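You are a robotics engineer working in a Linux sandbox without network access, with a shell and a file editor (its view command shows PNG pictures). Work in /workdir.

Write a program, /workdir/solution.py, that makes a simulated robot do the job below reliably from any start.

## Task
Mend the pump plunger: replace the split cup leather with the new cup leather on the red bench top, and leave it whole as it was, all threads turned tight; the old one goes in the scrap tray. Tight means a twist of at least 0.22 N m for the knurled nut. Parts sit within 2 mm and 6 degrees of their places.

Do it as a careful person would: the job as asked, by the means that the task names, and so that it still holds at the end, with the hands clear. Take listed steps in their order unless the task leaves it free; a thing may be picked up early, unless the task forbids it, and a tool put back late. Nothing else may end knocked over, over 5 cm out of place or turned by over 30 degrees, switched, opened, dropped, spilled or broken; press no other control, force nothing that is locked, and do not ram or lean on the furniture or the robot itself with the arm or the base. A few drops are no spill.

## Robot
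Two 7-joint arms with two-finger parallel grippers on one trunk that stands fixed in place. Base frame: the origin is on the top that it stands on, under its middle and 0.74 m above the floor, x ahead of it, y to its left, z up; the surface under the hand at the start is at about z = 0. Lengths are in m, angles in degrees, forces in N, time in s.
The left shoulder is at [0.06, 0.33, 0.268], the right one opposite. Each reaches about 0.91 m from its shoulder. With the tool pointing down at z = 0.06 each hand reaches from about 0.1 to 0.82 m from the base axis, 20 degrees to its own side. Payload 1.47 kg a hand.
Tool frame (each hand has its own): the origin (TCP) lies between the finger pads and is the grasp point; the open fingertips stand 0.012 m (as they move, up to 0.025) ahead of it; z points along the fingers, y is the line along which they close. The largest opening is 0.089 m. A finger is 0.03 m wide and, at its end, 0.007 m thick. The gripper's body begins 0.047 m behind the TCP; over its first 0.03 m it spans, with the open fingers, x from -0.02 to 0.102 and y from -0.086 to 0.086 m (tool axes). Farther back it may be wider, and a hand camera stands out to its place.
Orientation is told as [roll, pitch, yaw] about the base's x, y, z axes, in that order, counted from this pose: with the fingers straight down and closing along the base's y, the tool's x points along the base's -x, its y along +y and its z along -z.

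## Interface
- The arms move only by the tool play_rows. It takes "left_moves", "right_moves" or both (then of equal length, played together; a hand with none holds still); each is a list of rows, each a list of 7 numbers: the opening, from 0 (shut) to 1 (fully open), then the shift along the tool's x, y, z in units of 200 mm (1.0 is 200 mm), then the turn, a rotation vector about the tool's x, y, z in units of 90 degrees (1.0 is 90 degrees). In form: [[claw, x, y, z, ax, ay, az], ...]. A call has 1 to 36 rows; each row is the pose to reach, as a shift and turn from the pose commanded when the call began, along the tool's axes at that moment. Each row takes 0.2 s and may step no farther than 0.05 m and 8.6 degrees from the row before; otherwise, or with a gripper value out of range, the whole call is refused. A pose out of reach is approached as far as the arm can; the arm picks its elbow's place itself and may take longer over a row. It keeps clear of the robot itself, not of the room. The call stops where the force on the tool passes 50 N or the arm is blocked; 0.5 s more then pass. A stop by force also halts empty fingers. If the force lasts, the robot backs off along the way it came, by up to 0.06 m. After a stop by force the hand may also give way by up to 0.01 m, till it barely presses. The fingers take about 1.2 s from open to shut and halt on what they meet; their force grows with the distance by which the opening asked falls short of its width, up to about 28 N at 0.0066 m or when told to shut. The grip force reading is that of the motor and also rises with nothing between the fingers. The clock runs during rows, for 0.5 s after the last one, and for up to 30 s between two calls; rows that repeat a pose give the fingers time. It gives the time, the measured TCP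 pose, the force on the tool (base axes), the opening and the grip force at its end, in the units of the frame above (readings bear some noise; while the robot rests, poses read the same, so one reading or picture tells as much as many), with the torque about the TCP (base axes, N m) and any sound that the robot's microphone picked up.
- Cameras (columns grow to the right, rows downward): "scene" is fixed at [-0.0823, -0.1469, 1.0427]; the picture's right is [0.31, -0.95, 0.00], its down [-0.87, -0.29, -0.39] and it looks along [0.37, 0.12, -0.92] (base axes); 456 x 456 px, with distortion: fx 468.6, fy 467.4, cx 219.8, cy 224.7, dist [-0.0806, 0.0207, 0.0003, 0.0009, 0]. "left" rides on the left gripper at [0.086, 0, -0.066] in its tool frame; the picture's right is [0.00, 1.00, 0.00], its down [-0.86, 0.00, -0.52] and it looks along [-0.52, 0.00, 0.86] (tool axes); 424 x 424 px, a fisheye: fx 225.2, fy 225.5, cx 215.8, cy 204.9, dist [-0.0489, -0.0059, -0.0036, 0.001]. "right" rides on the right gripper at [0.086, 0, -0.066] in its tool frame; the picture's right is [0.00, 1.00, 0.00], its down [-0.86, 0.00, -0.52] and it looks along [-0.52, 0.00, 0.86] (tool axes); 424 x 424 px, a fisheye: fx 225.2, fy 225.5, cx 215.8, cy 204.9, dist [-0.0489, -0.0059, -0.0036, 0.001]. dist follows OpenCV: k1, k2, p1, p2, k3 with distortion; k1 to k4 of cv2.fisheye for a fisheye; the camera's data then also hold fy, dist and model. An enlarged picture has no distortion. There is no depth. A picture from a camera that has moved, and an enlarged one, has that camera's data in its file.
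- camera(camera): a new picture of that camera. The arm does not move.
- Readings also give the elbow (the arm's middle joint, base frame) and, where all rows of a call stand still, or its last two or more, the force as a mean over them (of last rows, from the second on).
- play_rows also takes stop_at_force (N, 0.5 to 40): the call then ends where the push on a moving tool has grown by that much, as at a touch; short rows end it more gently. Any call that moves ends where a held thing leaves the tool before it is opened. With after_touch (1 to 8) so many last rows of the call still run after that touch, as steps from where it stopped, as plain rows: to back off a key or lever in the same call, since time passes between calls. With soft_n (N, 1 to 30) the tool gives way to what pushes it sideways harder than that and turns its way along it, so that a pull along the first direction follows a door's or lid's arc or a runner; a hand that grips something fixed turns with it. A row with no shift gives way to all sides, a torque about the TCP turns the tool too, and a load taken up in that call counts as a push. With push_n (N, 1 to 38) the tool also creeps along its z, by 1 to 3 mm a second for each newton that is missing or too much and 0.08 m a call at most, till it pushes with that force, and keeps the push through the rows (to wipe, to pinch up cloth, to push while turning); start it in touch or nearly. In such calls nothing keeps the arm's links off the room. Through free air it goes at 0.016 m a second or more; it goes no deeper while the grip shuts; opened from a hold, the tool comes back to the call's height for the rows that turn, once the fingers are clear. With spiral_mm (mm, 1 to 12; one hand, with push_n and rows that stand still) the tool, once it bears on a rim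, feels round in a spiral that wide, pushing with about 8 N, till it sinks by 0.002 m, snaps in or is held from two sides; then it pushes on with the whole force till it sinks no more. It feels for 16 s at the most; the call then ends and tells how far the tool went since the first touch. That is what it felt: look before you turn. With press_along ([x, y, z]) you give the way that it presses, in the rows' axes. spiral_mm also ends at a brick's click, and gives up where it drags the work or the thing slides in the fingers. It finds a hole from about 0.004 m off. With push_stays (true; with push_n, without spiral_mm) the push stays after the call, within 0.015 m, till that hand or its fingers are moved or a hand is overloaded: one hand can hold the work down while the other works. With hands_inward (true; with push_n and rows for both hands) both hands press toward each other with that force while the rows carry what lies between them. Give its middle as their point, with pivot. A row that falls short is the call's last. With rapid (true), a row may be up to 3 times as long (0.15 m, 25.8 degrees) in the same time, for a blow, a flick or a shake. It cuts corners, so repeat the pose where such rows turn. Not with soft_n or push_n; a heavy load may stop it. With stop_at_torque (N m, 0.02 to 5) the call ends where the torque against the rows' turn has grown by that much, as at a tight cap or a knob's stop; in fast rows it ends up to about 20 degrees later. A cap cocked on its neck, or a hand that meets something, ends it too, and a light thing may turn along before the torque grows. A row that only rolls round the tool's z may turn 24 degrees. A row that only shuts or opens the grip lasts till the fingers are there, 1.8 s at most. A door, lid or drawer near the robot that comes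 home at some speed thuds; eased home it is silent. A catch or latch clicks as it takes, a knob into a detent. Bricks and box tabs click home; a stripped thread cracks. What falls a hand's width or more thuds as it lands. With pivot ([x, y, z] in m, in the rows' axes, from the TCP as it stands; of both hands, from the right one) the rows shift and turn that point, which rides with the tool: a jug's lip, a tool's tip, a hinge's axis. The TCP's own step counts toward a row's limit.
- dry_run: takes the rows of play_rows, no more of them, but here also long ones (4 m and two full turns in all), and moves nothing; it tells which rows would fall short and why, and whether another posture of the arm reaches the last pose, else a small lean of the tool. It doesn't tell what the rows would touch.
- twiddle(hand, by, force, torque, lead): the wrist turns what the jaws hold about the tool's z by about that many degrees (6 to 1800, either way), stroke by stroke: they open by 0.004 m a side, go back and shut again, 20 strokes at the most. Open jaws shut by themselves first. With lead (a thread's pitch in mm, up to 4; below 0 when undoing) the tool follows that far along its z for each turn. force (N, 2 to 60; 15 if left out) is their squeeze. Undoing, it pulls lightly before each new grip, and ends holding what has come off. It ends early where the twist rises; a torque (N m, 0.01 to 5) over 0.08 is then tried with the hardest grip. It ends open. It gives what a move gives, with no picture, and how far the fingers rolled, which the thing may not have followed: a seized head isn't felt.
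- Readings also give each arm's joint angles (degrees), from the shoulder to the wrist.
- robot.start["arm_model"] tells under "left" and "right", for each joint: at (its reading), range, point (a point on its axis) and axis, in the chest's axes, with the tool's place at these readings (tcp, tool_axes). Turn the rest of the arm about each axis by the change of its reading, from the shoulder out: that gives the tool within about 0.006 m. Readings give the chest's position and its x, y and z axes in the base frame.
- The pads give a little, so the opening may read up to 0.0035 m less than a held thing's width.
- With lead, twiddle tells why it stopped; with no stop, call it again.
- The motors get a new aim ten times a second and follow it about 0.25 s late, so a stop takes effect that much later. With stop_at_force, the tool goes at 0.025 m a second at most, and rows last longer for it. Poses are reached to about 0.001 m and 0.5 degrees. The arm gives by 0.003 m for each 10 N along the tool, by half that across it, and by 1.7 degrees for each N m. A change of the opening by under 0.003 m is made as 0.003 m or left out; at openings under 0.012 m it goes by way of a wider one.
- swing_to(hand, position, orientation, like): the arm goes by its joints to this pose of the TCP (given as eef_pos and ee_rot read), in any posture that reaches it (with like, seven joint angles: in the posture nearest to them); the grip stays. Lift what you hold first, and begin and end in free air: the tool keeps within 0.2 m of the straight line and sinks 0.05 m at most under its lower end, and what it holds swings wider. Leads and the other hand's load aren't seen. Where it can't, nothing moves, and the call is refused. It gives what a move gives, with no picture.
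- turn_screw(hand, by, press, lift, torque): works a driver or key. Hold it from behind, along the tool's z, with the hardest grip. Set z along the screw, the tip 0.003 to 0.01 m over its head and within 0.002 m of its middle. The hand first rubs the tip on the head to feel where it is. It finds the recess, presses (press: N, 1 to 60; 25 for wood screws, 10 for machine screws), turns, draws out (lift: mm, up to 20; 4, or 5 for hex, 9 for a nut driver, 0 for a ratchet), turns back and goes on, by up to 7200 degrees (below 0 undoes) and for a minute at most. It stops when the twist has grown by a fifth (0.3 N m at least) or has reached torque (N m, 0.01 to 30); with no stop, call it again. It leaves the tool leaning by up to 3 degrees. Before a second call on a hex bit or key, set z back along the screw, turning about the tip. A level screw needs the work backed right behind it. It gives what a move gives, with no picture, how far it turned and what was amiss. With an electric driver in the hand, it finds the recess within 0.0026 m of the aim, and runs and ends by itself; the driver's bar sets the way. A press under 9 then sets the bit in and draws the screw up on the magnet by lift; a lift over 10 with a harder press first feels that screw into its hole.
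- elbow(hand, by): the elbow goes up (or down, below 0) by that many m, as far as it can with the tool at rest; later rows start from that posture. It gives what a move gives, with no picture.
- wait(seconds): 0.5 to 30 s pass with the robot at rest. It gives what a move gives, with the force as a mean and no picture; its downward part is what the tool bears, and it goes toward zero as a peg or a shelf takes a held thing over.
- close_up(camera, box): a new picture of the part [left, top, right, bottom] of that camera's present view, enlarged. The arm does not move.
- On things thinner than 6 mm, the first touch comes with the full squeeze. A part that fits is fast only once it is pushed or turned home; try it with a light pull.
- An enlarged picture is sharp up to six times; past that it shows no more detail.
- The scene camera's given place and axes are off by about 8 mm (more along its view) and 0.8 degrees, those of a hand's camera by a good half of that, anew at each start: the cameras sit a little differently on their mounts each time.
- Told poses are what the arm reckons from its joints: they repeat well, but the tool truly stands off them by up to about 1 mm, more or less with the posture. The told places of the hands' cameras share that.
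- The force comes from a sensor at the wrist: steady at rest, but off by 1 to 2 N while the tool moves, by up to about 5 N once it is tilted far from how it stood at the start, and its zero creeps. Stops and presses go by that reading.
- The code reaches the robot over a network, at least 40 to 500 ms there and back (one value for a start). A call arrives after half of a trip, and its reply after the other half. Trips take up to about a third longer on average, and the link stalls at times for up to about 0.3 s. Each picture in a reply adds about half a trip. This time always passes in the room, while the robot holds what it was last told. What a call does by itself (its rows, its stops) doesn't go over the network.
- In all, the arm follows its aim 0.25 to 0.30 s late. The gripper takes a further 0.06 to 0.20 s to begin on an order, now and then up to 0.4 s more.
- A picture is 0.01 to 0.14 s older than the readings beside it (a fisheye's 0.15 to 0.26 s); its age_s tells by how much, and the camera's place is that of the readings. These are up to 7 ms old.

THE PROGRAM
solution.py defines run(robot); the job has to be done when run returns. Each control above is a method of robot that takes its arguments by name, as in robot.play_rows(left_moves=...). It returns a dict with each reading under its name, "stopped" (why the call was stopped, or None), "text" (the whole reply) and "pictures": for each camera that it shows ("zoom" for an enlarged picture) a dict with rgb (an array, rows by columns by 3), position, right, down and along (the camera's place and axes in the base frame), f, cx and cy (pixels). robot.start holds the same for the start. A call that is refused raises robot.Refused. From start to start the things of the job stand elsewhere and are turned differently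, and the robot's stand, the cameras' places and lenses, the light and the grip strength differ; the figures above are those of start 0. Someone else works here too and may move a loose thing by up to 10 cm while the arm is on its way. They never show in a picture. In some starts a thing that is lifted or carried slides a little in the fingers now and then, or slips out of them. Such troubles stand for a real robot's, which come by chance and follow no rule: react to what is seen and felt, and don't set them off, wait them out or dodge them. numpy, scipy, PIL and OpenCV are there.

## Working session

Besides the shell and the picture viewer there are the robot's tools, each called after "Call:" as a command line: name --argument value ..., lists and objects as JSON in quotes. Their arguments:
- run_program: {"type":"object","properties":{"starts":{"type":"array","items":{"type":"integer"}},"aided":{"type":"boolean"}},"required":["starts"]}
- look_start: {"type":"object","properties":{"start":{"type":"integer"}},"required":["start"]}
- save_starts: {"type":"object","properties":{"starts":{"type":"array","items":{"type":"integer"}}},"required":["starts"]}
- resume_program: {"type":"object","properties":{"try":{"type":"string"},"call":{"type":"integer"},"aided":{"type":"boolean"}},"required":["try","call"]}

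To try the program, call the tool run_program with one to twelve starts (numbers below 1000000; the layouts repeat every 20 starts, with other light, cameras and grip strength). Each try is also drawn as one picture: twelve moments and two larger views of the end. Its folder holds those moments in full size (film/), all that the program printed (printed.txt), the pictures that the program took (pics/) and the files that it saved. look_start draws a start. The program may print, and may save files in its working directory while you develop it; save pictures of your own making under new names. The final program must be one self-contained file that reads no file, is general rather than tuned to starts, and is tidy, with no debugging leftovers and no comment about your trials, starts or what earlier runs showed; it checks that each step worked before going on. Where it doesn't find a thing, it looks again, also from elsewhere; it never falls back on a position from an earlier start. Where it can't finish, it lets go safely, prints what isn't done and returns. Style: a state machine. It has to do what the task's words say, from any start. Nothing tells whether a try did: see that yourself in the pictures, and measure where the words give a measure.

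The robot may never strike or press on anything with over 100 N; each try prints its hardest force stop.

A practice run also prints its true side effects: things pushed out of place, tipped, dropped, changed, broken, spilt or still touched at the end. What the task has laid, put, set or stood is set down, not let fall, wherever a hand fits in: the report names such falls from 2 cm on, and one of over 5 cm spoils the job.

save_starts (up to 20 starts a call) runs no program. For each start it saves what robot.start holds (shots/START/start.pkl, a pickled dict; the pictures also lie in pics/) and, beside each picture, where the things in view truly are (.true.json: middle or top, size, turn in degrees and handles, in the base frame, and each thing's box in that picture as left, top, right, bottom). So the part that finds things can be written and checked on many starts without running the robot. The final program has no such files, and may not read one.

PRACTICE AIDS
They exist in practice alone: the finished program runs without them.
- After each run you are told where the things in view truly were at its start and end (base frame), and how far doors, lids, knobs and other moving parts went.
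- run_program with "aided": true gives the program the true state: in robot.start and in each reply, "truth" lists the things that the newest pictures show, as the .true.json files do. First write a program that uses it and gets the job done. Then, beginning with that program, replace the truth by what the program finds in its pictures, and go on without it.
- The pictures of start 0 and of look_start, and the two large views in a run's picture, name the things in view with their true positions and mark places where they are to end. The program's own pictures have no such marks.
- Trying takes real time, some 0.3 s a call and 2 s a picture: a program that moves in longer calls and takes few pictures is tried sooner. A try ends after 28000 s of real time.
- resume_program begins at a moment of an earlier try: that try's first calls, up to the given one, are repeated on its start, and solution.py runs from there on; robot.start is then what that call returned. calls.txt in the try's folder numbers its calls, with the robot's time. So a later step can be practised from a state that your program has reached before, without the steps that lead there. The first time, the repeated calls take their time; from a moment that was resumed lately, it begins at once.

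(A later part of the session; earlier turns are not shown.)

```bash
cd /workdir; sed -n 1,440p src/c_job.py
```

```text
# ---------------------------------------------------------------- the bench

# The plunger from the bottom up: each part and the height of its foot.
STACK = ((LEATHER, 0.056), (SPACER, 0.072), (LEATHER, 0.086), (FOLLOWER, 0.102), (WASHER, 0.117), (NUT, 0.121))
SLIDE = 0.01        # a part may slide so far in the fingers


@dataclass(eq=False)
class Part:
    kind: Kind
    seat: float         # the height of its foot on the rod
    lie: Lie = None     # how it lies off the rod, or where it was last seen
    by_faces: bool = False  # it is gripped by its faces, to get it away from what it has rolled against

    @property
    def width(self):
        return self.kind.height if self.by_faces else 2 * self.kind.radius

    @property
    def flat_on_bench(self):
        return self.lie.tilt == 0 and self.lie.middle[2] == self.kind.height / 2

    @property
    def rod_grip(self):
        """The height of the TCP over its foot when it is gripped on the rod."""
        return fingertip(self.width) + (-1.5 if self.kind is WASHER else 2.5) * MM


class Bench:
    """What is known to stand on the bench, and where that leaves room for the hands."""

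    def __init__(self, rod, tray, leaflet, shoulders):
        self.rod, self.tray, self.leaflet, self.shoulders = rod, tray, leaflet, shoulders
        self.back = tray[1] - 90    # the bearing away from the front edge
        self.stack = [Part(kind, seat) for kind, seat in STACK]
        self.loose = []             # parts that lie at known places
        ends = [leaflet[0] + side * LEAFLET_WIDTH / 2 * direction(leaflet[1] + 90) for side in (-1, 1)]
        self.sure_area = Delaunay([rod, tray[0], *ends, *shoulders])

    def surroundings(self):
        """The mast with its foot and bracket, the leaflet and the room behind that."""
        mast, (foot, yaw) = np.zeros(2), self.leaflet
        middle = foot + direction(yaw) * LEAFLET_DEPTH / 2
        behind = self.rod + direction(self.back) * ((middle - self.rod) @ direction(self.back) + 0.62)
        return [Solid(mast, 1, 0.04), Solid(mast, 0.072, 0.053), Solid(mast, 0.105, 0.075, bottom=0.072),
                Solid(middle, LEAFLET_HEIGHT, 0.003, (LEAFLET_DEPTH, LEAFLET_WIDTH), yaw, LEAFLET_LEAN),
                Solid(behind, 2, 0, (1, 4), self.back)]

    def fixtures(self, arm):
        """What this arm's hand keeps away from: the surroundings and the bases of both arms."""
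        bases = [Solid(place, 0.35, 0.11 if arm.reach_to(place) else 0.065) for place in self.shoulders]
        return self.surroundings() + bases

    def workpieces(self):
        """The plunger in its vise on its board, and the walls of the tray."""
        top = self.stack[-1].seat + self.stack[-1].kind.height if self.stack else 0.06
        middle, yaw = self.tray
        length, width = TRAY_SIZE
        walls = [Solid(middle + direction(yaw + turn) * across / 2, TRAY_HEIGHT, 0.002, (0, along), yaw + turn)
                 for turn, across, along in zip((0, 90, 180, 270), (length, width) * 2, (width, length) * 2)]
        return [Solid(self.rod, ROD_TOP, ROD_RADIUS), Solid(self.rod, top, LEATHER.radius),
                Solid(self.rod, 0.05, 0, (0.08, 0.07), self.back), Solid(self.rod, 0.014, 0, (0.1, 0.15), self.back),
                *walls]

    def lying(self, but=None):
        return [Solid(part.lie.middle, part.lie.middle[2] + part.kind.half_height(part.lie.axis), part.kind.radius)
                for part in self.loose if part is not but]

    def solids(self, arm, but=None):
        return [*self.fixtures(arm), *self.workpieces(), *self.lying(but)]

    def in_tray(self, lie):
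        middle, yaw = self.tray
        return Solid(middle, TRAY_HEIGHT + 5 * MM, 0, np.subtract(TRAY_SIZE, 0.03), yaw).gap(lie.middle) < 0

    def could_be(self, part, lie):
        """Whether the part could lie so: on something, outside the fixtures and not where its like is."""
        kind = part.kind
        lowest = lie.middle[2] - kind.half_height(lie.axis)
        alike = [other.lie.middle for other in self.loose if other is not part and other.kind.hue == kind.hue]
        alike += [other.kind.standing(self.rod, other.seat).middle for other in self.stack if other.kind is kind]
        return (-8 * MM < lowest < (ROD_TOP + 5 * MM if distance(lie.middle, self.rod) < 0.06 else 0.035)
                and clearance(self.surroundings(), lie.middle) > 0 and lie.middle[0] > -0.05
                and all(distance(lie.middle, shoulder) > 0.095 for shoulder in self.shoulders)
                and all(np.linalg.norm(lie.middle - middle) > 0.025 for middle in alike))

    def in_sight(self, view, points):
        """For each point: whether it is over free bench, and not hidden behind the plunger."""
        free = clearance(self.surroundings() + self.lying(), points * (1, 1, 0)) > 5 * MM
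        for height in (0.07, 0.1, 0.13):
            share = (height - points[..., 2:]) / (view.position[2] - points[..., 2:])
            sight = points + share * (view.position - points)
            free &= np.linalg.norm(sight[..., :2] - self.rod, axis=-1) > 0.03
        return free

    def free_spots(self, arms):
        """Places for a part on the bench, those near the rod and easy for these arms first."""
        spots = Plan(self.rod, (0.36, 0.36), 0.02).points(0).reshape(-1, 3)
        others = [replace(solid, radius=0.045) for solid in self.lying()]
        solids = [replace(solid, height=1, bottom=-1) for solid in self.fixtures(arms[0]) + self.workpieces() + others]
        spots = spots[(self.sure_area.find_simplex(spots[:, :2]) >= 0) & (clearance(solids, spots) > 0.045)]
        return sorted(spots, key=lambda spot: distance(spot, self.rod) + sum(a.awkwardness(spot) for a in set(arms)))

    def ranked(self, arm, options, opening, margin, but=None):
        """Of pairs of a pose and a cost, the poses in which the hand has room, best first."""
        options = [(pose, cost + (arm.twist_of(pose) / 90) ** 2) for pose, cost in options if arm.reaches(pose)]
        if not options:
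            return []
        poses, costs = zip(*options)
        room = room_at(poses, hand_shape(opening), self.solids(arm, but))
        costs = costs + 0.03 / np.clip(room, 2 * MM, 0.03) + np.maximum(2 - room / MM, 0)
        return [poses[k] for k in np.argsort(costs) if room[k] > margin]

    def grips(self, arm, part, opening, misses):
        """Poses for gripping a loose part, best first; those like the misses come late."""
        lie, kind = part.lie, part.kind
        floor = max(lie.middle[2] - kind.half_height(lie.axis) - 2 * MM, 0)
        depth = lie.middle[2] - floor - (0.3 if kind is WASHER else 2.5) * MM
        options = []
        for twist, lean in product(range(-160, 161, 10), (0, 15, -15, 28, -28, 40)):
            centred = Pose(lie.middle, arm.yaw_at(lie.middle, twist), lean)
            _, across, along = abs(lie.axis @ centred.axes)
            square = across > 0.985 if part.by_faces else across < 0.1
            cos, sin = direction(lean)
            for offset in np.array([0, 5, -5, 10, -10]) * MM:
                beyond = min((depth - offset * sin - FINGER_WIDTH / 2 * abs(sin)) / cos, 10.5 * MM)
                if square and beyond + along * kind.height / 2 > min(0.6 * kind.height, 9 * MM):
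                    cost = (5 * (lean != 0) + abs(lean) / 10 + abs(offset) / (2 * MM)
                            + sum(10 * (abs(wrap(centred.yaw - miss.yaw)) < 25) for miss in misses))
                    options.append((centred.shifted((-offset, 0, beyond - fingertip(part.width))), cost))
        return self.ranked(arm, options, opening, -5 * MM, but=part)

    def lays(self, arm, part, spot, opening, margin):
        """Poses for setting the held part down at the spot as level as may be, best first."""
        held = arm.in_hand
        slant = 0 if part.by_faces else (bearing((-held.axis[2], held.axis[0])) + 60) % 180 - 60
        level = float(np.clip(slant, -28, 55)) if abs(slant) > 4 else 0.0
        options = []
        for twist, lean in product(range(-120, 121, 10), (level, level - 15, level + 15)):
            pose = Pose(spot, arm.yaw_at(spot, twist), lean).shifted(-held.middle)
            pose = pose.raised(part.kind.half_height(pose.axes @ held.axis))
            tips = pose.shifted((-np.sign(lean) * FINGER_WIDTH / 2, 0, fingertip(part.width))).place[2]
            if -28 <= lean <= 55 and abs(slant - lean) < 45:
                options.append((pose.raised(max(spot[2] - tips, 0)), 10 * (lean != level)))
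        return self.ranked(arm, options, opening, margin)

    def route(self, arm, part, goal):
        """Corners of the lowest clear way to the goal: up, across and down; None if there is none."""
        start, solids = arm.pose, self.solids(arm)
        shape = hand_shape(part.width if arm.holding else arm.opening)
        if arm.holding:
            foot = arm.in_hand.middle + (0, 0, part.kind.half_height(arm.in_hand.axis) + SLIDE)
            rim = [foot + part.kind.radius * np.r_[direction(angle), 0] for angle in range(0, 360, 30)]
            shape = np.vstack([shape, rim, foot])
        if room_at([goal], shape, solids)[0] < 2 * MM:
            return None
        lowest = max(start.place[2], goal.place[2])
        for height in sorted({max(lowest, level) for level in (0, 0.1, 0.13, 0.17, 0.18, 0.19, 0.21, 0.26, 0.33)}):
            for via in ([], [Pose(np.r_[self.rod, height], arm.yaw_at(self.rod, 0))]):
                corners = [start.at_height(height), *via, goal.at_height(height)]
                across = [pose for a, b in zip(corners, corners[1:]) for pose in a.path_to(b, 0.015, 10)]
                ends = min(room_at([corners[0], corners[-1]], shape, solids).min() - MM, 0.012)
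                if room_at(across, shape, solids).min() > max(ends, 3 * MM) and all(map(arm.reaches, across)):
                    return [*corners, goal]
        return None


# ---------------------------------------------------------------- the job

PITCH, THREAD_LENGTH = 2 * MM, 8 * MM
STROKE = 100                # the wrist turns the nut from so far on one side of its middle to the other
TIGHT = 0.36                # N m, well over the 0.22 asked for
LOWEST_OVER_ROD = 0.0855    # any lower, and the palm meets the rod
WIDE, NARROW = 16 * MM, 11 * MM     # the fingers open by so much more than a part's width
OVER_PLUNGER, HIGH = 0.2, 0.38      # heights that are clear of the plunger, and of everything on the bench
GOOD_MATCH, FAIR_MATCH, SURE_MATCH = 0.5, 0.65, 0.72


class State(Enum):
    SURVEY = auto()
    CALIBRATE = auto()
    DECIDE = auto()
    UNSCREW = auto()
    LIFT_OFF = auto()
    PARK = auto()
    SCRAP = auto()
    SEARCH = auto()
    FETCH = auto()
    TURN_OVER = auto()
    FIT = auto()
    START_THREAD = auto()
    TIGHTEN = auto()
    INSPECT = auto()
    RECOVER = auto()
    DONE = auto()


class Mender:
    """The state machine. Each state is the method of its name, and returns the next state."""

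    def __init__(self, robot):
        self.robot = robot
        self.arms = [Arm(robot, "left"), Arm(robot, "right")]
        self.worker = None      # the arm that works at the rod
        self.scrapper = None    # the arm that is to put the split leather in the tray
        self.arm = None         # the arm that is out over the bench; the other one is folded away
        self.bench = None
        self.rod_yaw = None     # the middle of the wrist's strokes at the rod
        self.goal = []          # the stack as it is to be
        self.new, self.split = Part(LEATHER, 0), None
        self.part = None        # the part that is being handled
        self.misses = []        # grips that have failed on it
        self.nut_rise = 0.0
        self.scrapped = self.tight = False
        self.visits = {}

    def run(self, state=State.SURVEY):
        try:
            while state is not State.DONE:
                state = self.step(state)
            print("The plunger is mended.")
        except Stuck as reason:
            self.let_go()
            print(f"Stopped: {reason}. Not done: {', '.join(self.undone())}.")

    def step(self, state):
        visit = (state, self.part)
        self.visits[visit] = self.visits.get(visit, 0) + 1
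        if self.visits[visit] > {State.SURVEY: 3, State.DECIDE: 40}.get(state, 12):
            raise Stuck(f"the step {state.name} keeps failing")
        try:
            return getattr(self, state.name.lower())()
        except Dropped:
            print(f"The {self.part.kind.name} left the fingers.")
            self.part.lie = self.part.kind.standing(self.arm.place())
            return State.RECOVER if self.part in self.bench.stack else State.SEARCH
        except (Blocked, self.robot.Refused) as reason:
            print(f"{state.name} was hindered: {reason}")
            return State.RECOVER

    # ------------------------------------------------------------ states

    def survey(self):
        """Finds the plunger, the tray, the leaflet and the new leather, and chooses the working arm."""
        for arm in self.arms:
            arm.go(arm.pose.at_height(max(HIGH, arm.pose.place[2])))
        for x, y in ((0.25, 0.17), (0.32, 0.14), (0.24, 0.28)):
            for arm in sorted(self.arms, key=lambda arm: arm.side * arm.pose.place[1]):
                arm.swing(lookout(arm, x, y))
            views = [arm.picture() for arm in self.arms]
            rod, tray = find_plunger(views), find_tray(views)
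            leaflet = tray and find_leaflet(views, tray[1] - 90)
            if rod is not None and leaflet:
                break
        else:
            raise Stuck("the plunger, the tray or the leaflet is not to be seen")
        self.bench = Bench(rod, tray, leaflet, [arm.shoulder for arm in self.arms])
        any(self.spot_level(arm, view, self.new, GOOD_MATCH) for arm, view in zip(self.arms, views))
        places = [rod, rod, tray[0], *(part.lie.middle for part in self.bench.loose)]
        self.worker = self.scrapper = min(self.arms, key=lambda arm: sum(map(arm.awkwardness, places)))
        self.arm = self.other(self.worker)
        self.fold(self.worker)
        return State.CALIBRATE

    def calibrate(self):
        """Learns where the rod is and how each camera sits, and which leather is the split one."""
        self.calibrate_camera()
        self.use(self.worker)
        if not self.calibrate_camera():
            return State.SURVEY
        self.tell_leathers_apart()
        return State.DECIDE

    def decide(self):
        stack = self.bench.stack
        if stack != self.goal[:len(stack)]:
            self.part = stack[-1]
            return State.UNSCREW if self.part.kind is NUT else State.LIFT_OFF
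        if not self.scrapped:
            self.part = self.split
        elif stack != self.goal:
            self.part = self.goal[len(stack)]
        else:
            self.part = stack[-1]
            return State.INSPECT if self.tight else State.TIGHTEN
        return State.FETCH if self.part in self.bench.loose else State.SEARCH

    def unscrew(self):
        """Turns the nut off under a light pull, so that it stays in the fingers when the thread ends."""
        arm = self.use(self.worker)
        self.tight = False
        self.come_to_nut(-STROKE)
        for _ in range(14):
            self.grip_nut(-STROKE)
            rise = PITCH * 2 * STROKE / 360
            arm.go(arm.pose.raised(rise + 0.5 * MM))
            arm.roll(2 * STROKE)
            self.nut_rise = min(self.nut_rise + rise, THREAD_LENGTH)
            if self.nut_rise == THREAD_LENGTH and not self.thread_holds():
                self.bench.stack.pop()
                return self.draw_off()
            arm.open(self.part.width + WIDE)
        raise Stuck("the nut does not come off")

    def lift_off(self):
        """Takes the top part off the rod."""
        arm, part = self.use(self.worker), self.part
        grip = self.over_rod(max(part.seat + part.rod_grip, LOWEST_OVER_ROD))
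        arm.open(part.width + WIDE)
        self.travel(grip.at_height(0.17))
        if not (arm.go(grip, stop_at_force=8) and arm.shut_on(part.width)):
            return State.RECOVER
        self.bench.stack.pop()
        arm.in_hand = part.kind.standing(self.bench.rod, part.seat).seen_from(grip)
        return self.draw_off()

    def park(self):
        """Sets the held part down on a free piece of the bench."""
        arm, part, bench = self.arm, self.part, self.bench
        for spot in bench.free_spots([arm, self.scrapper if part is self.split else self.worker]):
            stance = self.first_in_reach(bench.lays(arm, part, spot, part.width + WIDE, 12 * MM)[:2])
            if stance is None:
                continue
            if self.set_down(stance, WIDE):
                bench.loose.append(part)
                return State.DECIDE
            bench.loose.append(Part(SPACER, 0, SPACER.standing(spot)))
            return State.PARK
        raise Stuck(f"there is no free place for the {part.kind.name}")

    def scrap(self):
        """Sets the split leather down in the tray, and looks whether it lies there."""
        arm, part, bench = self.arm, self.part, self.bench
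        floor = np.r_[bench.tray[0], TRAY_FLOOR]
        stance = self.first_in_reach(bench.lays(arm, part, floor, part.width + NARROW, 2 * MM)[:16])
        if stance is None:
            self.scrapper = self.other(arm)
            return State.PARK
        self.set_down(stance, NARROW)
        for twist in (arm.twist_of(stance), 0, 90, -90):
            tray = self.look_from(floor, twist, 0) and find_tray([arm.picture()], floor[:2], (0.22, 0.22))
            if tray:
                bench.tray = tray
                break
        else:
            raise Stuck("the tray is not to be seen")
        if arm.holding:
            return State.SCRAP
        lie, match = fit_level(self.close_up([part.lie.middle], part.kind.radius + 15 * MM), part.kind, part.lie, 14)
        self.scrapped = match > GOOD_MATCH and bench.in_tray(lie)
        return State.DECIDE

    def search(self):
        """Looks for a part that is not where it was thought to be, from one place after another."""
        part, bench = self.part, self.bench
        if part in bench.loose:
            bench.loose.remove(part)
        self.back_out()
        self.arm.open(FULL_OPENING)
        part.by_faces = False
        last_seen = bench.rod if part.lie is None else part.lie.middle[:2]
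        if distance(last_seen, bench.rod) < 0.04 and self.is_seated():
            bench.stack.append(part)
            self.nut_rise = THREAD_LENGTH
            return State.UNSCREW if part.kind is NUT else State.LIFT_OFF
        looks = [(last_seen, twist) for twist in np.roll((0, 100, -100), self.visits[State.SEARCH, part] - 1)]
        looks += [(last_seen + 0.17 * direction(angle), 0) for angle in range(30, 360, 60)]
        for arm in (self.arm, self.other(self.arm)):
            self.use(arm).open(FULL_OPENING)
            for site, twist in looks:
                if self.look_from(site, twist, 0.08):
                    view = arm.picture()
                    if self.spot_level(arm, view, part, SURE_MATCH) or self.spot_fallen(view, site):
                        return State.DECIDE if part.flat_on_bench else State.FETCH
        raise Stuck(f"the {part.kind.name} is not to be found")

    def fetch(self):
        """Picks the part up from where it lies, after a last look at it."""
        part, stance = self.part, self.choose_grip()
        if stance is None:
            if part is not self.split or not self.bench.in_tray(part.lie):
                raise Stuck(f"no hand can get at the {part.kind.name}")
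            self.scrapped = True
            return State.DECIDE
        arm, thought = self.arm, part.lie
        self.travel(stance.hover, rest=2)
        if not self.look_again():
            self.misses.append(stance)
            return State.SEARCH
        shift = part.lie.middle - thought.middle
        if abs(part.lie.axis @ thought.axis) < 0.985 or np.linalg.norm(shift) > 8 * MM:
            return State.FETCH
        stance = replace(stance, place=stance.place + shift)
        self.misses.append(stance)
        arm.follow([stance.hover, *stance.hover.path_to(stance, 0.03, 8)], stop_at_force=6)
        if arm.pose.place[2] > stance.place[2] + 5 * MM or not arm.shut_on(part.width):
            return State.SEARCH
        self.bench.loose.remove(part)
        arm.in_hand = part.lie.seen_from(arm.pose)
        if not arm.go(arm.pose.hover if stance.lean else arm.pose.raised(0.02), rest=1, stop_at_force=15):
            return State.SEARCH
        self.misses = []
        if part.by_faces:
            return State.PARK
        if part is self.split:
            return State.SCRAP if arm is self.scrapper else State.PARK
        if arm.in_hand.axis[2] > 0.95:
            return State.TURN_OVER
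        return State.FIT if arm is self.worker and part.flat_on_bench and not stance.lean else State.PARK

    def turn_over(self):
        """Passes a part that is upside down to the other hand, which takes it from the far side."""
        part, giver, taker = self.part, self.arm, self.other(self.arm)
        meeting = np.array([0.28, -0.1 * direction(self.bench.back)[1], 0.3])
        give = Pose(meeting, 180, 45, giver.side * 90).shifted(-giver.in_hand.middle)
        take = Pose(meeting, 180, -45, taker.side * 90).shifted((0, 0, 8 * MM - fingertip(part.width)))
        self.travel(ready(giver))
        try:
            giver.swing(give)
            taker.open(part.width + WIDE)
            taker.swing(take.shifted((0, 0, -0.07)))
            if taker.go(take, stop_at_force=8) and taker.shut_on(part.width):
                taker.in_hand = giver.in_hand.carried_to(give).seen_from(take)
                self.arm = taker
        finally:
            idle = self.other(self.arm)
            idle.open(part.width + WIDE)
            if idle.pose.roll:
                idle.go(idle.pose.shifted((0, 0, -0.07)))
                self.fold(idle)
            self.arm.swing(ready(self.arm))
        return State.PARK

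    def fit(self):
        """Measures how the part is held, brings it over the rod and feels it down to its seat."""
        arm, part = self.arm, self.part
        nudge = np.zeros(3)
        for angle in (0, 180, 90, 270, 45, 225, 135, 315):
```

```bash
cd /workdir; sed -n 441,880p src/c_job.py
```

```text
            square = self.measure_held()
            if not self.on_rod():
                if not square:
                    break
                self.travel(self.bore_at(ROD_TOP + part.kind.bore_foot + SLIDE + 7 * MM))
            if part.kind is NUT:
                return State.START_THREAD
            if self.slide_down(nudge):
                arm.open(part.width + WIDE)
                arm.go(arm.pose.at_height(0.17))
                part.lie = part.kind.standing(self.bench.rod, part.seat)
                if not self.is_seated():
                    return State.SEARCH
                self.bench.stack.append(part)
                return State.DECIDE
            arm.go(arm.pose.raised(3 * MM), rest=2)
            nudge = np.r_[MM * direction(angle), 0]
        return self.draw_off()

    def start_thread(self):
        """Sets the nut on the end of the thread and turns it until the thread holds it."""
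        arm, nut = self.arm, self.part
        start = self.bore_at(nut.seat + THREAD_LENGTH)
        arm.follow(arm.pose.path_to(start.raised(4 * MM), 3 * MM, 8)
                   + start.raised(4 * MM).path_to(start.raised(-2.5 * MM), 0.6 * MM, 8), stop_at_force=3)
        if -2.4 * MM < arm.pose.place[2] - start.place[2] < 1.2 * MM:
            arm.go(arm.pose.raised(-0.5 * MM))
            self.nut_rise = THREAD_LENGTH
            if self.turn_nut(8, 0.2) and self.thread_holds():
                arm.open(nut.width + WIDE)
                self.bench.stack.append(nut)
                return State.TIGHTEN
        self.draw_off()
        arm.go(arm.pose.raised(SLIDE + 5 * MM), rest=2)
        return State.FIT if self.visits[State.START_THREAD, nut] % 3 else State.PARK

    def tighten(self):
        """Runs the nut down, and turns it on in small steps until the twist is reached."""
        arm = self.use(self.worker)
        self.come_to_nut(STROKE)
        for _ in range(16):
            self.grip_nut(STROKE)
            while self.stroke_left() > 5 and not self.tight:
                self.tight = not self.turn_nut(23 if self.nut_rise > PITCH else 5, 0.15) and self.wrench()
            arm.open(self.part.width + WIDE)
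            if self.tight:
                return State.INSPECT
        raise Stuck("the nut does not get tight")

    def inspect(self):
        """Checks by the height of the nut that all parts are home, and takes the hand away."""
        arm = self.use(self.worker)
        rise, match = self.measure_on_rod(0, 9)
        if match < GOOD_MATCH or rise > 1.5 * MM:
            self.tight = False
            self.nut_rise = float(np.clip(rise, 0, THREAD_LENGTH))
            return State.TIGHTEN
        self.travel(arm.pose.at_height(0.3))
        return State.DONE

    def recover(self):
        """Backs out after a move that did not end as it should."""
        if not self.goal:
            return State.SURVEY
        if self.arm.holding and self.part not in self.bench.stack:
            return self.draw_off()
        self.back_out()
        return State.SEARCH if self.part in self.bench.loose else State.DECIDE

    # ------------------------------------------------------------ looking

    def close_up(self, places, radius):
        view = self.arm.close_up(places, radius)
        view.rod = self.bench.rod
        return view

    def calibrate_camera(self):
        """Looks at the nut from all round. False if that does not give the camera's mount."""
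        arm, bench = self.arm, self.bench
        self.rod_yaw = self.roomy_yaw()
        arm.open(FULL_OPENING)
        sightings, error = [], np.inf
        for twist, ahead, aside, height in ((0, 0, 0, 0.215), (-90, 0, 0, 0.17), (0, 0, 0, 0.17), (90, 0, 0, 0.17),
                                            (0, 0, 0.04, 0.19), (0, 0, -0.04, 0.19), (0, -0.05, 0, 0.19)):
            vantage = self.over_rod(height, twist).shifted((ahead, aside, 0))
            if not self.can_get_to(vantage):
                continue
            self.travel(vantage, rest=2)
            view = arm.close_up([np.r_[bench.rod, NUT_TOP]], NUT.radius + 14 * MM)
            expected = NUT.standing(bench.rod, NUT_TOP - NUT.height)
            lie, match = fit_level(view, NUT, expected, 16, depth=6 if sightings else 27)
            if match > GOOD_MATCH:
                sightings.append((view, nearest_edges(view, NUT.edges(view, lie), lie.numbers, 2)))
                arm.mount, bench.rod, error = calibrate(sightings, bench.rod)
        if len(sightings) < 5 or error > 2:
            arm.mount = np.zeros(6)
            return False
        return True

    def tell_leathers_apart(self):
        """The split leather has lost the colour of the sound one. The new one is to take its place."""
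        rod, stack = self.bench.rod, self.bench.stack
        self.travel(self.over_rod(0.17).shifted((0.025, 0, 0)), rest=1)
        view = self.arm.picture()
        facing = bearing(view.position[:2] - rod)

        def redness(leather):
            wall = np.array([[np.r_[rod + LEATHER.radius * direction(facing + angle), leather.seat + height]
                              for angle in range(-40, 41, 10)] for height in (5 * MM, 8 * MM)])
            return np.median(view.hues(wall).sum(-1))

        self.split = min((part for part in stack if part.kind is LEATHER), key=redness)
        self.split.kind, self.new.seat = SPLIT, self.split.seat
        self.goal = [self.new if part is self.split else part for part in stack]

    def look_from(self, site, twist, back):
        """Takes the camera to where it looks down on the site from so far back. False if it cannot."""
        arm = self.arm
        yaw = arm.yaw_at(site, twist)
        for height, offset in product((OVER_PLUNGER, 0.3), dict.fromkeys((back, 0, -0.08))):
            outward = site[:2] - offset * direction(yaw) - arm.shoulder
            place = arm.shoulder + unit(outward) * np.clip(np.linalg.norm(outward), 0.19, 0.64)
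            vantage = Pose(np.r_[place, height], yaw)
            if self.can_get_to(vantage):
                self.travel(vantage, rest=2)
                return True
        return False

    def candidates(self, view, kind):
        return loose_candidates(view, kind, lambda points: self.bench.in_sight(view, points))

    def spot_level(self, arm, view, part, least_match):
        """Looks closely at what may be the part lying flat on the bench, and notes how it lies if it is."""
        kind = part.kind
        for place in self.candidates(view, kind):
            upright = kind.standing(place)
            close = arm.close_up([upright.middle], kind.radius + 15 * MM)
            lie, match = best_of(fit_level(close, kind, lie, 12) for lie in (upright, upright.turned_over()))
            if match > least_match and self.is_likely(close, part, lie, match):
                part.lie = kind.settled(lie)
                self.bench.loose.append(part)
                return True
        return False

    def spot_fallen(self, view, site):
        """Looks for the part lying in any way, and checks what it finds from another side."""
        arm, kind, bench = self.arm, self.part.kind, self.bench
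        looks = [(place, (0.008, 0.03), kind.radius + 0.02) for place in self.candidates(view, kind)]
        looks.append((site, (0.008, 0.03), 0.085))
        if distance(site, bench.rod) < 0.12:
            looks.append((bench.rod, np.arange(0.055, 0.15, 0.015), 0.045))
        guesses = []
        for place, heights, radius in looks:
            places = [np.r_[place, height] for height in heights]
            close = self.close_up(places, radius)
            fits = [fit_loose(close, kind, lie, 1) for lie in sweep(close, kind, places)]
            guesses += [fit for fit in fits if self.is_likely(close, self.part, *fit)]
        guesses, twist = unlike(guesses, 3), arm.twist_of(arm.pose)
        for other in (twist + 80, twist - 80):
            if guesses and abs(other) < 130 and self.look_from(guesses[0][0].middle, other, 0.04):
                lie, match = best_of(self.check_guess(*guess) for guess in guesses)
                if match > FAIR_MATCH:
                    self.part.lie = kind.settled(lie)
                    bench.loose.append(self.part)
                    return True
        return False

    def check_guess(self, lie, first_match):
        """Measures what was seen from elsewhere again. Gives its lie and the mean of both matches."""
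        view = self.close_up([lie.middle], self.part.kind.radius + 12 * MM)
        lie, match = fit_loose(view, self.part.kind, lie, 8)
        return lie, self.is_likely(view, self.part, lie, match) * (first_match + match) / 2

    def is_likely(self, view, part, lie, match):
        return match > GOOD_MATCH and self.bench.could_be(part, lie) and colour_match(view, part.kind, lie) > 0.5

    def look_again(self):
        """Measures the loose part from close by, and which way up it is. False if it is not there."""
        part, kind = self.part, self.part.kind
        view = self.close_up([part.lie.middle], kind.radius + 12 * MM)
        fit = fit_level if part.flat_on_bench else fit_loose
        lie, match = best_of(fit(view, kind, lie, 12) for lie in (part.lie, part.lie.turned_over()))
        if not self.is_likely(view, part, lie, match):
            return False
        part.lie = kind.settled(lie)
        return True

    def measure_on_rod(self, rise, depth):
        """Looks for the part so far over its seat, give or take the depth in mm: its rise and the match."""
        arm, part = self.use(self.worker), self.part
        over = self.over_rod(0.17 if arm.pose.place[2] < 0.19 else OVER_PLUNGER)
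        self.travel(replace(over, yaw=arm.pose.yaw) if distance(arm.pose.place, over.place) < 0.01 else over, rest=2)
        expected = part.kind.standing(self.bench.rod, part.seat + rise)
        view = self.close_up([expected.middle], part.kind.radius + 8 * MM)
        lie, match = fit_level(view, part.kind, expected, 3, depth)
        return lie.middle[2] - part.kind.height / 2 - part.seat, match

    def is_seated(self):
        """Whether the part lies on the stack; the nut, on the end of its thread."""
        expected = THREAD_LENGTH if self.part.kind is NUT else 0
        rise, match = self.measure_on_rod(expected, 3)
        return match > GOOD_MATCH and abs(rise - expected) < 2.5 * MM

    def measure_held(self):
        """Finds where the part sits in the fingers. False if it is not held squarely."""
        arm, kind = self.arm, self.part.kind
        tool = Pose(arm.place(), *arm.read("ee_rot")[::-1])
        expected = arm.in_hand.carried_to(tool)
        lie, match = fit_held(self.close_up([expected.middle], kind.radius + 8 * MM), kind, expected)
        if match > GOOD_MATCH:
            arm.in_hand = lie.seen_from(tool)
        return match > GOOD_MATCH and lie.tilt < 2.5

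    # ------------------------------------------------------------ at the rod

    def roomy_yaw(self):
        """A yaw, near the wrist's middle, from which it can make its strokes clear of the fixtures."""
        arm, rod = self.arm, self.bench.rod

        def room(twist):
            strokes = [Pose(np.r_[rod, 0.145], arm.yaw_at(rod, twist + turn))
                       for turn in range(-STROKE - 30, STROKE + 1, 10)]
            return min(room_at(strokes, hand_shape(0.06), self.bench.fixtures(arm)).min(), 0.025)

        return arm.yaw_at(rod, max((0, 20, -20, 40, -40, 60, -60), key=room))

    def over_rod(self, height, twist=0):
        return Pose(np.r_[self.bench.rod, height], self.rod_yaw + twist)

    def bore_at(self, height):
        """The pose at which the held part is in line with the rod, its bore beginning at this height."""
        held, kind = self.arm.in_hand, self.part.kind
        bore = held.middle + held.axis * (kind.bore_foot - kind.height / 2)
        return self.over_rod(height, STROKE if kind is NUT else 0).shifted(-bore)

    def on_rod(self):
        """Whether the rod is in the bore of the held part."""
        entry = self.bore_at(ROD_TOP).place
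        return distance(self.arm.pose.place, entry) < 0.015 and self.arm.pose.place[2] < entry[2]

    def draw_off(self):
        """Lifts the held part until it is about to leave the rod."""
        arm = self.arm
        if self.on_rod() and not arm.go(arm.pose.at_height(self.bore_at(ROD_TOP).place[2]), stop_at_force=15):
            raise Blocked(f"the {self.part.kind.name} binds on the rod")
        return State.SCRAP if self.part is self.split and arm is self.scrapper else State.PARK

    def slide_down(self, nudge):
        """Lowers the held part, slowly where it may touch. True if it got to its seat."""
        arm, part = self.arm, self.part
        entry = self.bore_at(ROD_TOP)
        top, seat = entry.place[2], self.bore_at(part.seat + part.kind.bore_foot).place[2]
        path = [replace(entry, place=entry.place + nudge).at_height(arm.pose.place[2])]
        for height, step in ((top + 2 * MM, 3), (top - 4 * MM, 1), (seat + 2 * MM, 2), (seat - 2 * MM, 1)):
            height = max(height, LOWEST_OVER_ROD)
            if height < path[-1].place[2]:
                path += path[-1].path_to(path[-1].at_height(height), step * MM, 8)
        arm.follow(path, stop_at_force=4)
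        return arm.pose.place[2] < max(seat, LOWEST_OVER_ROD) + 3 * MM

    def nut_grip(self):
        return self.part.seat + self.nut_rise + self.part.rod_grip

    def come_to_nut(self, twist):
        arm = self.arm
        if distance(arm.pose.place, self.bench.rod) > 3 * MM or arm.pose.place[2] > self.nut_grip() + 5 * MM:
            arm.open(self.part.width + WIDE)
            self.travel(self.over_rod(0.18, twist))
            if not arm.go(self.over_rod(self.nut_grip(), twist), stop_at_force=8):
                raise Blocked("the fingers do not pass the nut")

    def grip_nut(self, twist):
        """Takes a new hold of the nut."""
        arm, nut = self.arm, self.part
        grip = self.over_rod(self.nut_grip(), twist)
        arm.go(replace(grip, yaw=arm.pose.yaw))
        if abs(grip.yaw - arm.pose.yaw) > 1:
            arm.roll(grip.yaw - arm.pose.yaw)
        arm.trim()
        if not arm.shut_on(nut.width):
            raise Blocked("the nut is not between the fingers")
        arm.in_hand = NUT.standing(self.bench.rod, nut.seat + self.nut_rise).seen_from(grip)

    def stroke_left(self):
        return self.arm.pose.yaw - self.rod_yaw + STROKE

    def turn_nut(self, pace, torque):
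        """Turns the held nut down its thread to the end of the stroke. False if the torque ended that."""
        arm, begin, angle = self.arm, self.arm.pose, -self.stroke_left()
        if pace > 8:
            arm.go(begin.raised(PITCH * angle / 720))
            free = arm.roll(angle, stop_at_torque=torque)
        else:
            nut, count = begin.shifted(arm.in_hand.middle), int(np.ceil(abs(angle) / pace))
            free = arm.follow([nut.raised(PITCH * turn / 360, turn).shifted(-arm.in_hand.middle)
                               for turn in np.linspace(0, angle, count + 1)[1:]], stop_at_torque=torque)
        self.nut_rise = max(self.nut_rise + PITCH * (arm.pose.yaw - begin.yaw) / 360, 0)
        return free

    def thread_holds(self):
        """Tries the held nut with a light pull."""
        return not self.arm.go(self.arm.pose.raised(6 * MM), step=MM, stop_at_force=6)

    def wrench(self):
        """Turns the seated nut on by small steps. True once it has stood the twist."""
        arm, twists, stood = self.arm, [0, 0], 0
        while self.stroke_left() > -30 and len(twists) < 40 and stood < TIGHT:
            arm.roll(-2, rest=3)
            twists.append(arm.read("moment")[2])
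            stood = max(stood, np.mean(twists[-3:]))
        return stood > 0.8 * TIGHT

    # ------------------------------------------------------------ on the bench

    def choose_grip(self):
        """Brings out an arm that can grip the part, and gives the pose; None if neither can."""
        part = self.part
        first = self.scrapper if part is self.split else self.worker
        ways = (True, False) if len(self.misses) % 2 else (False, True)
        for part.by_faces, arm in product(ways, (first, self.other(first))):
            grips = self.bench.grips(arm, part, part.width + NARROW, self.misses)
            if grips:
                self.use(arm).open(part.width + NARROW)
                stance = self.first_in_reach(grips[:10] + grips[10::8][:20])
                if stance is not None:
                    return stance
        return None

    def set_down(self, stance, spare):
        """Lowers the held part until it touches, and lets go. False if it meets something too early."""
        arm, part = self.arm, self.part
        self.travel(stance.hover)
        near = stance.raised(SLIDE)
        path = arm.pose.path_to(near, 5 * MM, 8) + near.path_to(stance.raised(-5 * MM), 1.5 * MM, 8)
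        arm.follow(path, stop_at_force=4)
        down = arm.pose.place[2] < near.place[2] + MM
        if down:
            arm.open(part.width + spare)
            part.lie = lie = arm.in_hand.carried_to(stance)
            if not part.by_faces:
                floor = TRAY_FLOOR if self.bench.in_tray(lie) else 0
                part.lie = Lie(part.kind.standing(lie.middle, floor).middle, np.sign(lie.axis[2]) * UP)
        arm.go(stance.hover)
        return down

    # ------------------------------------------------------------ getting about

    def can_get_to(self, goal, *onward):
        corners = self.bench.route(self.arm, self.part, goal)
        return corners is not None and self.arm.can_follow([*corners, *onward])

    def first_in_reach(self, stances):
        return next((stance for stance in stances if self.can_get_to(stance.hover, stance)), None)

    def travel(self, goal, rest=0):
        arm, corners = self.arm, self.bench.route(self.arm, self.part, goal)
        if corners is None:
            raise Blocked("there is no clear way")
        path = [arm.pose]
        for corner in corners:
            if np.linalg.norm(corner.place - path[-1].place) > 0.1 * MM or not np.allclose(corner.axes, path[-1].axes):
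                path += [*path[-1].path_to(corner, 0.03, 8), corner]
        arm.follow(path[1:] + [goal] * max(rest - 1, len(path) == 1))
        arm.keep_elbow_up()
        arm.trim()

    def back_out(self):
        """Lets go, and lifts the hand over the height of the plunger."""
        arm = self.arm
        if self.part is not None:
            arm.open(max(arm.opening, self.part.width + NARROW))
        if arm.pose.lean and arm.pose.place[2] < HOVER:
            arm.go(arm.pose.hover, stop_at_force=20)
        if arm.pose.place[2] < OVER_PLUNGER:
            arm.go(arm.pose.at_height(OVER_PLUNGER), stop_at_force=20)

    def other(self, arm):
        return next(other for other in self.arms if other is not arm)

    def fold(self, arm):
        """Puts an arm out of the other's way, and not toward the room behind the bench."""
        if not arm.pose.roll:
            arm.go(arm.pose.at_height(max(HIGH, arm.pose.place[2])))
        outward, reach = (0, 0.2) if arm.side * self.bench.back > 20 else (40, 0.25)
        place = np.r_[arm.shoulder + reach * direction(arm.side * outward), 0.44]
        arm.swing(Pose(place, arm.yaw_at(place, arm.side * 120)))

    def use(self, arm):
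        if arm is not self.arm:
            self.fold(self.arm)
            self.arm = arm
            arm.swing(ready(arm, HIGH))
        return arm

    # ------------------------------------------------------------ giving up

    def let_go(self):
        """Sets down what the hand holds, where it can, and lifts the hand clear."""
        arm = self.arm
        try:
            if arm is not None:
                if arm.holding and self.part not in self.bench.stack:
                    arm.go(arm.pose.at_height(0.01), step=3 * MM, stop_at_force=4)
                self.back_out()
        except (Dropped, Blocked, self.robot.Refused):
            print("The hand could not be taken clear.")

    def undone(self):
        steps = (("the split leather is not in the tray", self.scrapped),
                 ("the plunger is not put together with the new leather", self.goal and self.bench.stack == self.goal),
                 ("the nut is not known to be tight", self.tight))
        return [text for text, done in steps if not done] or ["the last look at the plunger"]


def lookout(arm, x, y):
    """A pose from which the camera overlooks the bench."""
    return Pose(np.array([x, arm.side * y, HIGH]), 0 if arm.side > 0 else 360)


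def ready(arm, height=0.3):
    """An easy pose, well over the bench."""
    place = np.array([0.25, arm.side * 0.14, height])
    return Pose(place, arm.yaw_at(place, 0))


def run(robot):
    Mender(robot).run()
```

```bash
cd /workdir; cat sub.py; cat t_state.py; cat tmp/g.py; cat lg.sh st.sh; cat devtail.py; cat hooks/drop.py; ls runs | tail -30
```

```text
A,B,C='/workdir/src/a_vision.py','/workdir/src/b_arm.py','/workdir/src/c_job.py'
def sub(path, old, new, n=1):
    s=open(path).read(); assert n==0 and old in s or s.count(old)==n,(path,s.count(old),old); open(path,'w').write(s.replace(old,new))
def cut(path, first, last, new):
    """replace from the text first up to (not including) the text last"""
    s=open(path).read(); assert s.count(first)==1,(s.count(first),first); i=s.index(first); j=s.index(last,i+1) if last else len(s)
    open(path,'w').write(s[:i]+new+s[j:])
"""load a saved state offline"""
import pickle,zlib,io,sys,numpy as np
exec(open('/workdir/prog.py').read())
np.set_printoptions(precision=3,suppress=True,linewidth=200)
class U(pickle.Unpickler):
    def persistent_load(s,p): return None if p=='robot' else globals()[p[1:]]
def state(run,n):
    S=pickle.loads(zlib.decompress(open(f'/workdir/runs/{run}/states.pkl','rb').read()))
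    name,d=U(io.BytesIO(S[n])).load(); m=Mender.__new__(Mender); m.__dict__.update(d); return name,m
import time
exec(open('/workdir/t_state.py').read())
for run,n in (('1060',None),('1062',118),('1062',324),('1067',262),('1071',217),('1078',321),('1061',286),('1066',265)):
    run='026_start'+run
    if n is None: n=[int(l.split()[-1]) for l in open(f'runs/{run}/log.txt') if l.startswith('FETCH')][-1]
    name,m=state(run,n); p=m.part; print(run,name,p.kind.name,p.lie.middle,p.lie.axis)
    for p.by_faces in (False,True):
        for arm in m.arms:
            t=time.time(); g=m.bench.grips(arm,p,p.width+NARROW,[]); arm.opening=p.width+NARROW; arm.take_pose(ready(arm))
            ok=[s for s in g[:10]+g[10::8][:20] if m.bench.route(arm,p,s.hover)]
            if g: print('   ',p.by_faces,arm.hand,len(g),len(ok),[(round(arm.twist_of(s)),s.lean,round(1e3*room_at([s],hand_shape(p.width+NARROW),m.bench.solids(arm,p))[0])) for s in ok[:4]],round(time.time()-t,1))
#!/bin/bash
# lg.sh RUN FROM TO  (call numbers)
awk -v a=$2 -v b=$3 '{ if ($1 ~ /^[0-9]+$/) n=$1; if (n>=a && n<=b) print }' /workdir/runs/$1/log.txt | sed 's/ j\[[^]]*\]//; s/, /,/g; s/  */ /g' | cut -c1-${4:-190}
#!/bin/bash
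# compact state sequence
for r in "$@"; do echo -n "${r##*start}: "; awk '/^DROP/{printf "\n   %s",$0; next} /^GIVEUP/{printf " GIVEUP"} /^(SEARCH|FETCH|TURN_OVER|PARK|RECOVER|SCRAP|FIT|LIFT_OFF|START_THREAD) /{printf " %s%s", substr($1,1,3),$NF}' $r/log.txt | sed 's/ rel / /; s/T (\[/T[/; s/, /,/g; s/knurled //; s/fibre //; s/iron //; s/cup //; s/brass //' ; echo; done


# ======== development logging ========
import pickle as _pk, traceback as _tb, time as _tm
_RESUME=None; _HOOK=None; _LOG=[]; _F=[None]
def _w(*a): print(*a,file=_F[0],flush=True)
class _Proxy:
    def __init__(s,r): s.r=r; s.start=r.start; s.Refused=r.Refused; s.truth=r.start.get('truth'); s.n=0
    def __getattr__(s,name):
        def f(**kw):
            s.n+=1
            try: r=getattr(s.r,name)(**kw)
            except s.Refused as e: _w(s.n,name,'REFUSED',e); _LOG.append((name,kw,{'refused':str(e)})); raise
            _LOG.append((name,kw,r))
            h=kw.get('hand') or kw.get('camera') or ('left' if 'left_moves' in kw else 'right')
            if r.get('truth'): s.truth=r['truth']
            if name=='dry_run': _w('  ',s.n,'dry',r['text'][:110].replace('\n',' ')); return r
            if 'time' not in r: _w('  ',s.n,name); return r
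            x=[l[:110] for l in r['text'].split('\n') if 'heard' in l or 'out of reach' in l]
            m=_M[0]; T=''
            if m is not None and m.part is not None and r.get('truth'):
                c=[t for t in r['truth'] if t['name']==m.part.kind.name and (t['name']!='cup leather' or True)]
                if c: t=min(c,key=lambda t:np.linalg.norm(np.array(t['centre'])-r[h+'_eef_pos'])); T=f"T{t['centre']} y{t['yaw']:.0f} t{t['tilt']}"
            g={k:v for k,v in kw.items() if k.startswith('stop')}
            _w(f"  {s.n} [{r['time']}] {'' if name=='play_rows' else name[:5]} {h[0]} p{r[h+'_eef_pos']} r{r[h+'_ee_rot']} F{r[h+'_ft_force']} Mz{r[h+'_moment'][2]} g{r[h+'_finger_gap']} j{[round(j) for j in r[h+'_joint angles']]} {T} {list(g.values()) or ''} {'STOP'+r['stopped'][14:18] if 'as far along' in (r['stopped'] or '') else (r['stopped'] or '')[:110]} {x or ''}")
            return r
        return f
_M=[None]; _FITS=[]
def _wrap(name):
    f=globals()[name]
    def g(view,kind,foot,*a,**k):
        out=f(view,kind,foot,*a,**k)
        if out[1]>0.5 or name!='fit_loose': _w('    FIT',name[4:],kind.name,np.round(out[0].middle*1e3,1).tolist(),'t',round(np.degrees(np.arccos(out[0].axis[2]))),'az',round(bearing(out[0].axis)),'exp',np.round(foot.middle*1e3,1).tolist(),'m',round(out[1],2),'c',round(colour_match(view,kind,out[0]),2))
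        _FITS.append((_M[0].robot.n,name,kind.name,out[0].numbers,out[1],view.position.copy(),view.axes.copy(),view.tool_axes,view.tcp,view.bench_hue,view.n)); return out
    globals()[name]=g
for _n in [n for n in list(globals()) if n.startswith('fit_') and n!='fit_part']: _wrap(_n)
_vo=Arm.view_of
def _v(self,p):
    v=_vo(self,p); v.n=self.robot.n; return v
Arm.view_of=_v
_cal=calibrate
def calibrate(v,p):
    o=_cal(v,p); _w('    CAL',np.round(o[0],2),np.round(o[1]*1e3,2),round(o[2],2)); return o
_go=Arm.follow
def _g(self,goal,*a,**k):
    o=_go(self,goal,*a,**k); e=(self.place()-self.pose.place)*1e3; r=unit(self.pose.place[:2]-self.shoulder)
    _F[0].seek(_F[0].tell()-1); _w(f" E r{e[:2]@r:.1f} t{e[1]*r[0]-e[0]*r[1]:.1f} z{e[2]:.1f}"); return o
Arm.follow=_g
_STATES={}
_CL={c.__name__:c for c in (Part,Kind,Pose,Arm,View,State,Lie,Bench)}
class _P(_pk.Pickler):
    def persistent_id(s,o):
        if isinstance(o,_Proxy): return 'robot'
        if isinstance(o,Kind): return 'K'+[n for n,v in globals().items() if v is o][0]
        if isinstance(o,type) and o.__name__ in _CL and _CL[o.__name__] is o: return 'C'+o.__name__
class _U(_pk.Unpickler):
    def persistent_load(s,p): return s.robot if p=='robot' else globals()[p[1:]]
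def _dump(m,state):
    import io; b=io.BytesIO()
    keep=[(a,a.reply) for a in m.arms]
    for a in m.arms: a.reply={k:v for k,v in a.reply.items() if k not in('pictures','arm_model','truth')}
    _P(b).dump((state.name,{k:v for k,v in m.__dict__.items() if k!='visits'})); _STATES[m.robot.n]=b.getvalue()
    for a,r in keep: a.reply=r
_step=Mender.step
def _st(self,state):
    _w(state.name,self.part.kind.name if self.part else '','@',self.robot.n); _dump(self,state); return _step(self,state)
Mender.step=_st
def run(robot):
    _F[0]=open('log.txt','w'); p=_Proxy(robot); t0=_tm.time()
    try:
        if _RESUME:
            import io,zlib,base64
            u=_U(io.BytesIO(zlib.decompress(base64.b64decode(_RESUME)))); u.robot=p; name,dd=u.load()
            m=Mender.__new__(Mender); m.__dict__.update(dd); m.visits={}; _M[0]=m; p.n=0
            if _HOOK: _HOOK(m,State[name])
            else: m.run(State[name])
        else:
            m=Mender(p); _M[0]=m; m.run()
    except Exception: print(_tb.format_exc()[-900:]); _w(_tb.format_exc())
    _w('END real',round(_tm.time()-t0))
    _pk.dump((robot.start,_LOG,_FITS),open('log.pkl','wb'))
    import zlib; open('states.pkl','wb').write(zlib.compress(_pk.dumps(_STATES)))

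# ======== hook: deliberate drops near the rod ========
import random as _rd
_D=dict(rng=None,done=set(),state=None,t0=0,truth=None)
def _truth_of(m):
    r=m.arm.robot.play_rows(**m.arm.moves(m.arm.rows([m.arm.pose]*2))) ; m.arm.reply=r
    c=[t for t in (r.get('truth') or []) if t['name']==m.part.kind.name]
    known=[p.lie.middle for p in m.bench.loose if p is not m.part]+[p.kind.standing(m.bench.rod,p.seat).middle for p in m.bench.stack]
    c=[t for t in c if all(np.linalg.norm(np.array(t['centre'])-k)>0.02 for k in known)]
    return c[0] if c else None
_step0=Mender.step
def _step1(self,state):
    if _D['rng'] is None: _D['rng']=_rd.Random(int(abs(sum(self.robot.start['left_eef_pos'])+7*sum(self.robot.start['right_eef_pos']))*1e5))
    _D['state']=state
    if DROP_ONLY_DISASSEMBLY and self.scrapped: return State.DONE
    try: return _step0(self,state)
    except _GiveUp:
        _w('GIVEUP'); print('GAVE UP on',self.part.kind.name,_D['truth'] and (_D['truth']['centre'],_D['truth']['tilt']))
        t=_D['truth']; _D['t0']=0
        if t is None or distance(t['centre'],self.bench.rod)<0.06 or self.arm.holding: return State.DONE
        self.back_out(); self.part.lie=Lie(np.array(t['centre']),UP)
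        if self.part not in self.bench.loose: self.bench.loose.append(self.part)
        if self.part is self.split: return State.DONE
        return State.DECIDE
Mender.step=_step1
class _GiveUp(Exception): pass
_lf=Mender.look_from
def _lf1(self,*a):
    if _D['t0'] and _D['state'] is State.SEARCH and self.robot.n-_D['t0']>DROP_BUDGET: raise _GiveUp
    return _lf(self,*a)
Mender.look_from=_lf1
_travel=Mender.travel
def _travel1(self,goal,rest=0):
    arm,rng=self.arm,_D['rng']
    if _D['state'] is State.FIT and arm.holding: _travel(self,goal,rest)
    key=(self.part,_D['state'] is State.FIT)
    if arm.holding and _D['state'] in (State.PARK,State.SCRAP,State.FIT) and key not in _D['done'] and distance(arm.pose.place,self.bench.rod)<0.01:
        _D['done'].add(key)
        if rng.random()<DROP_SHARE:
            d=rng.uniform(*DROP_RANGE); way=np.r_[direction(rng.uniform(0,360)),0]
            a=arm.pose.raised(0.02 if not key[1] else 0); b=replace(a,place=a.place+d*way); c=replace(a,place=a.place+(d+0.03)*way)
            arm.go(a,rest=1); arm.go(b,step=0.01,rest=1)
            arm.holding=None; arm.opening=min(self.part.width+0.015,FULL_OPENING)
            arm.follow([b,b.path_to(c,0.016,8)[0],c,c,c,c,c,c] if rng.random()<0.5 else [b]*5+[c]*3)
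            arm.open(FULL_OPENING); arm.go(arm.pose.at_height(0.3),rest=3)
            t=_D['truth']=_truth_of(self); arm.go(c)
            rel=t and np.round((np.array(t['centre'])-np.r_[self.bench.rod,0])*1e3).astype(int).tolist()
            _w('DROP',self.part.kind.name,'d',round(d*1e3),'rel',rel,'T',t and (t['centre'],t['tilt']),'@',self.robot.n)
            print('DROP',self.part.kind.name,rel,t and t['tilt'])
            _D['t0']=self.robot.n
            self.part.lie=self.part.kind.standing(arm.place())
            raise Dropped
    return _travel(self,goal,rest)
Mender.travel=_travel1
DROP_ONLY_DISASSEMBLY=False; DROP_SHARE=0.3; DROP_RANGE=(0.002,0.07); DROP_BUDGET=250
025_start1043
025_start1046
025_start1051
025_start1052
025_start1057
026_start1060
026_start1061
026_start1062
026_start1063
026_start1064
026_start1066
026_start1067
026_start1068
026_start1069
026_start1071
026_start1072
026_start1078
027_start1032
028_start1072
028_start1080
028_start1081
028_start1082
028_start1085
028_start1087
028_start1089
028_start1090
028_start1093
028_start1094
028_start1097
028_start1098
```

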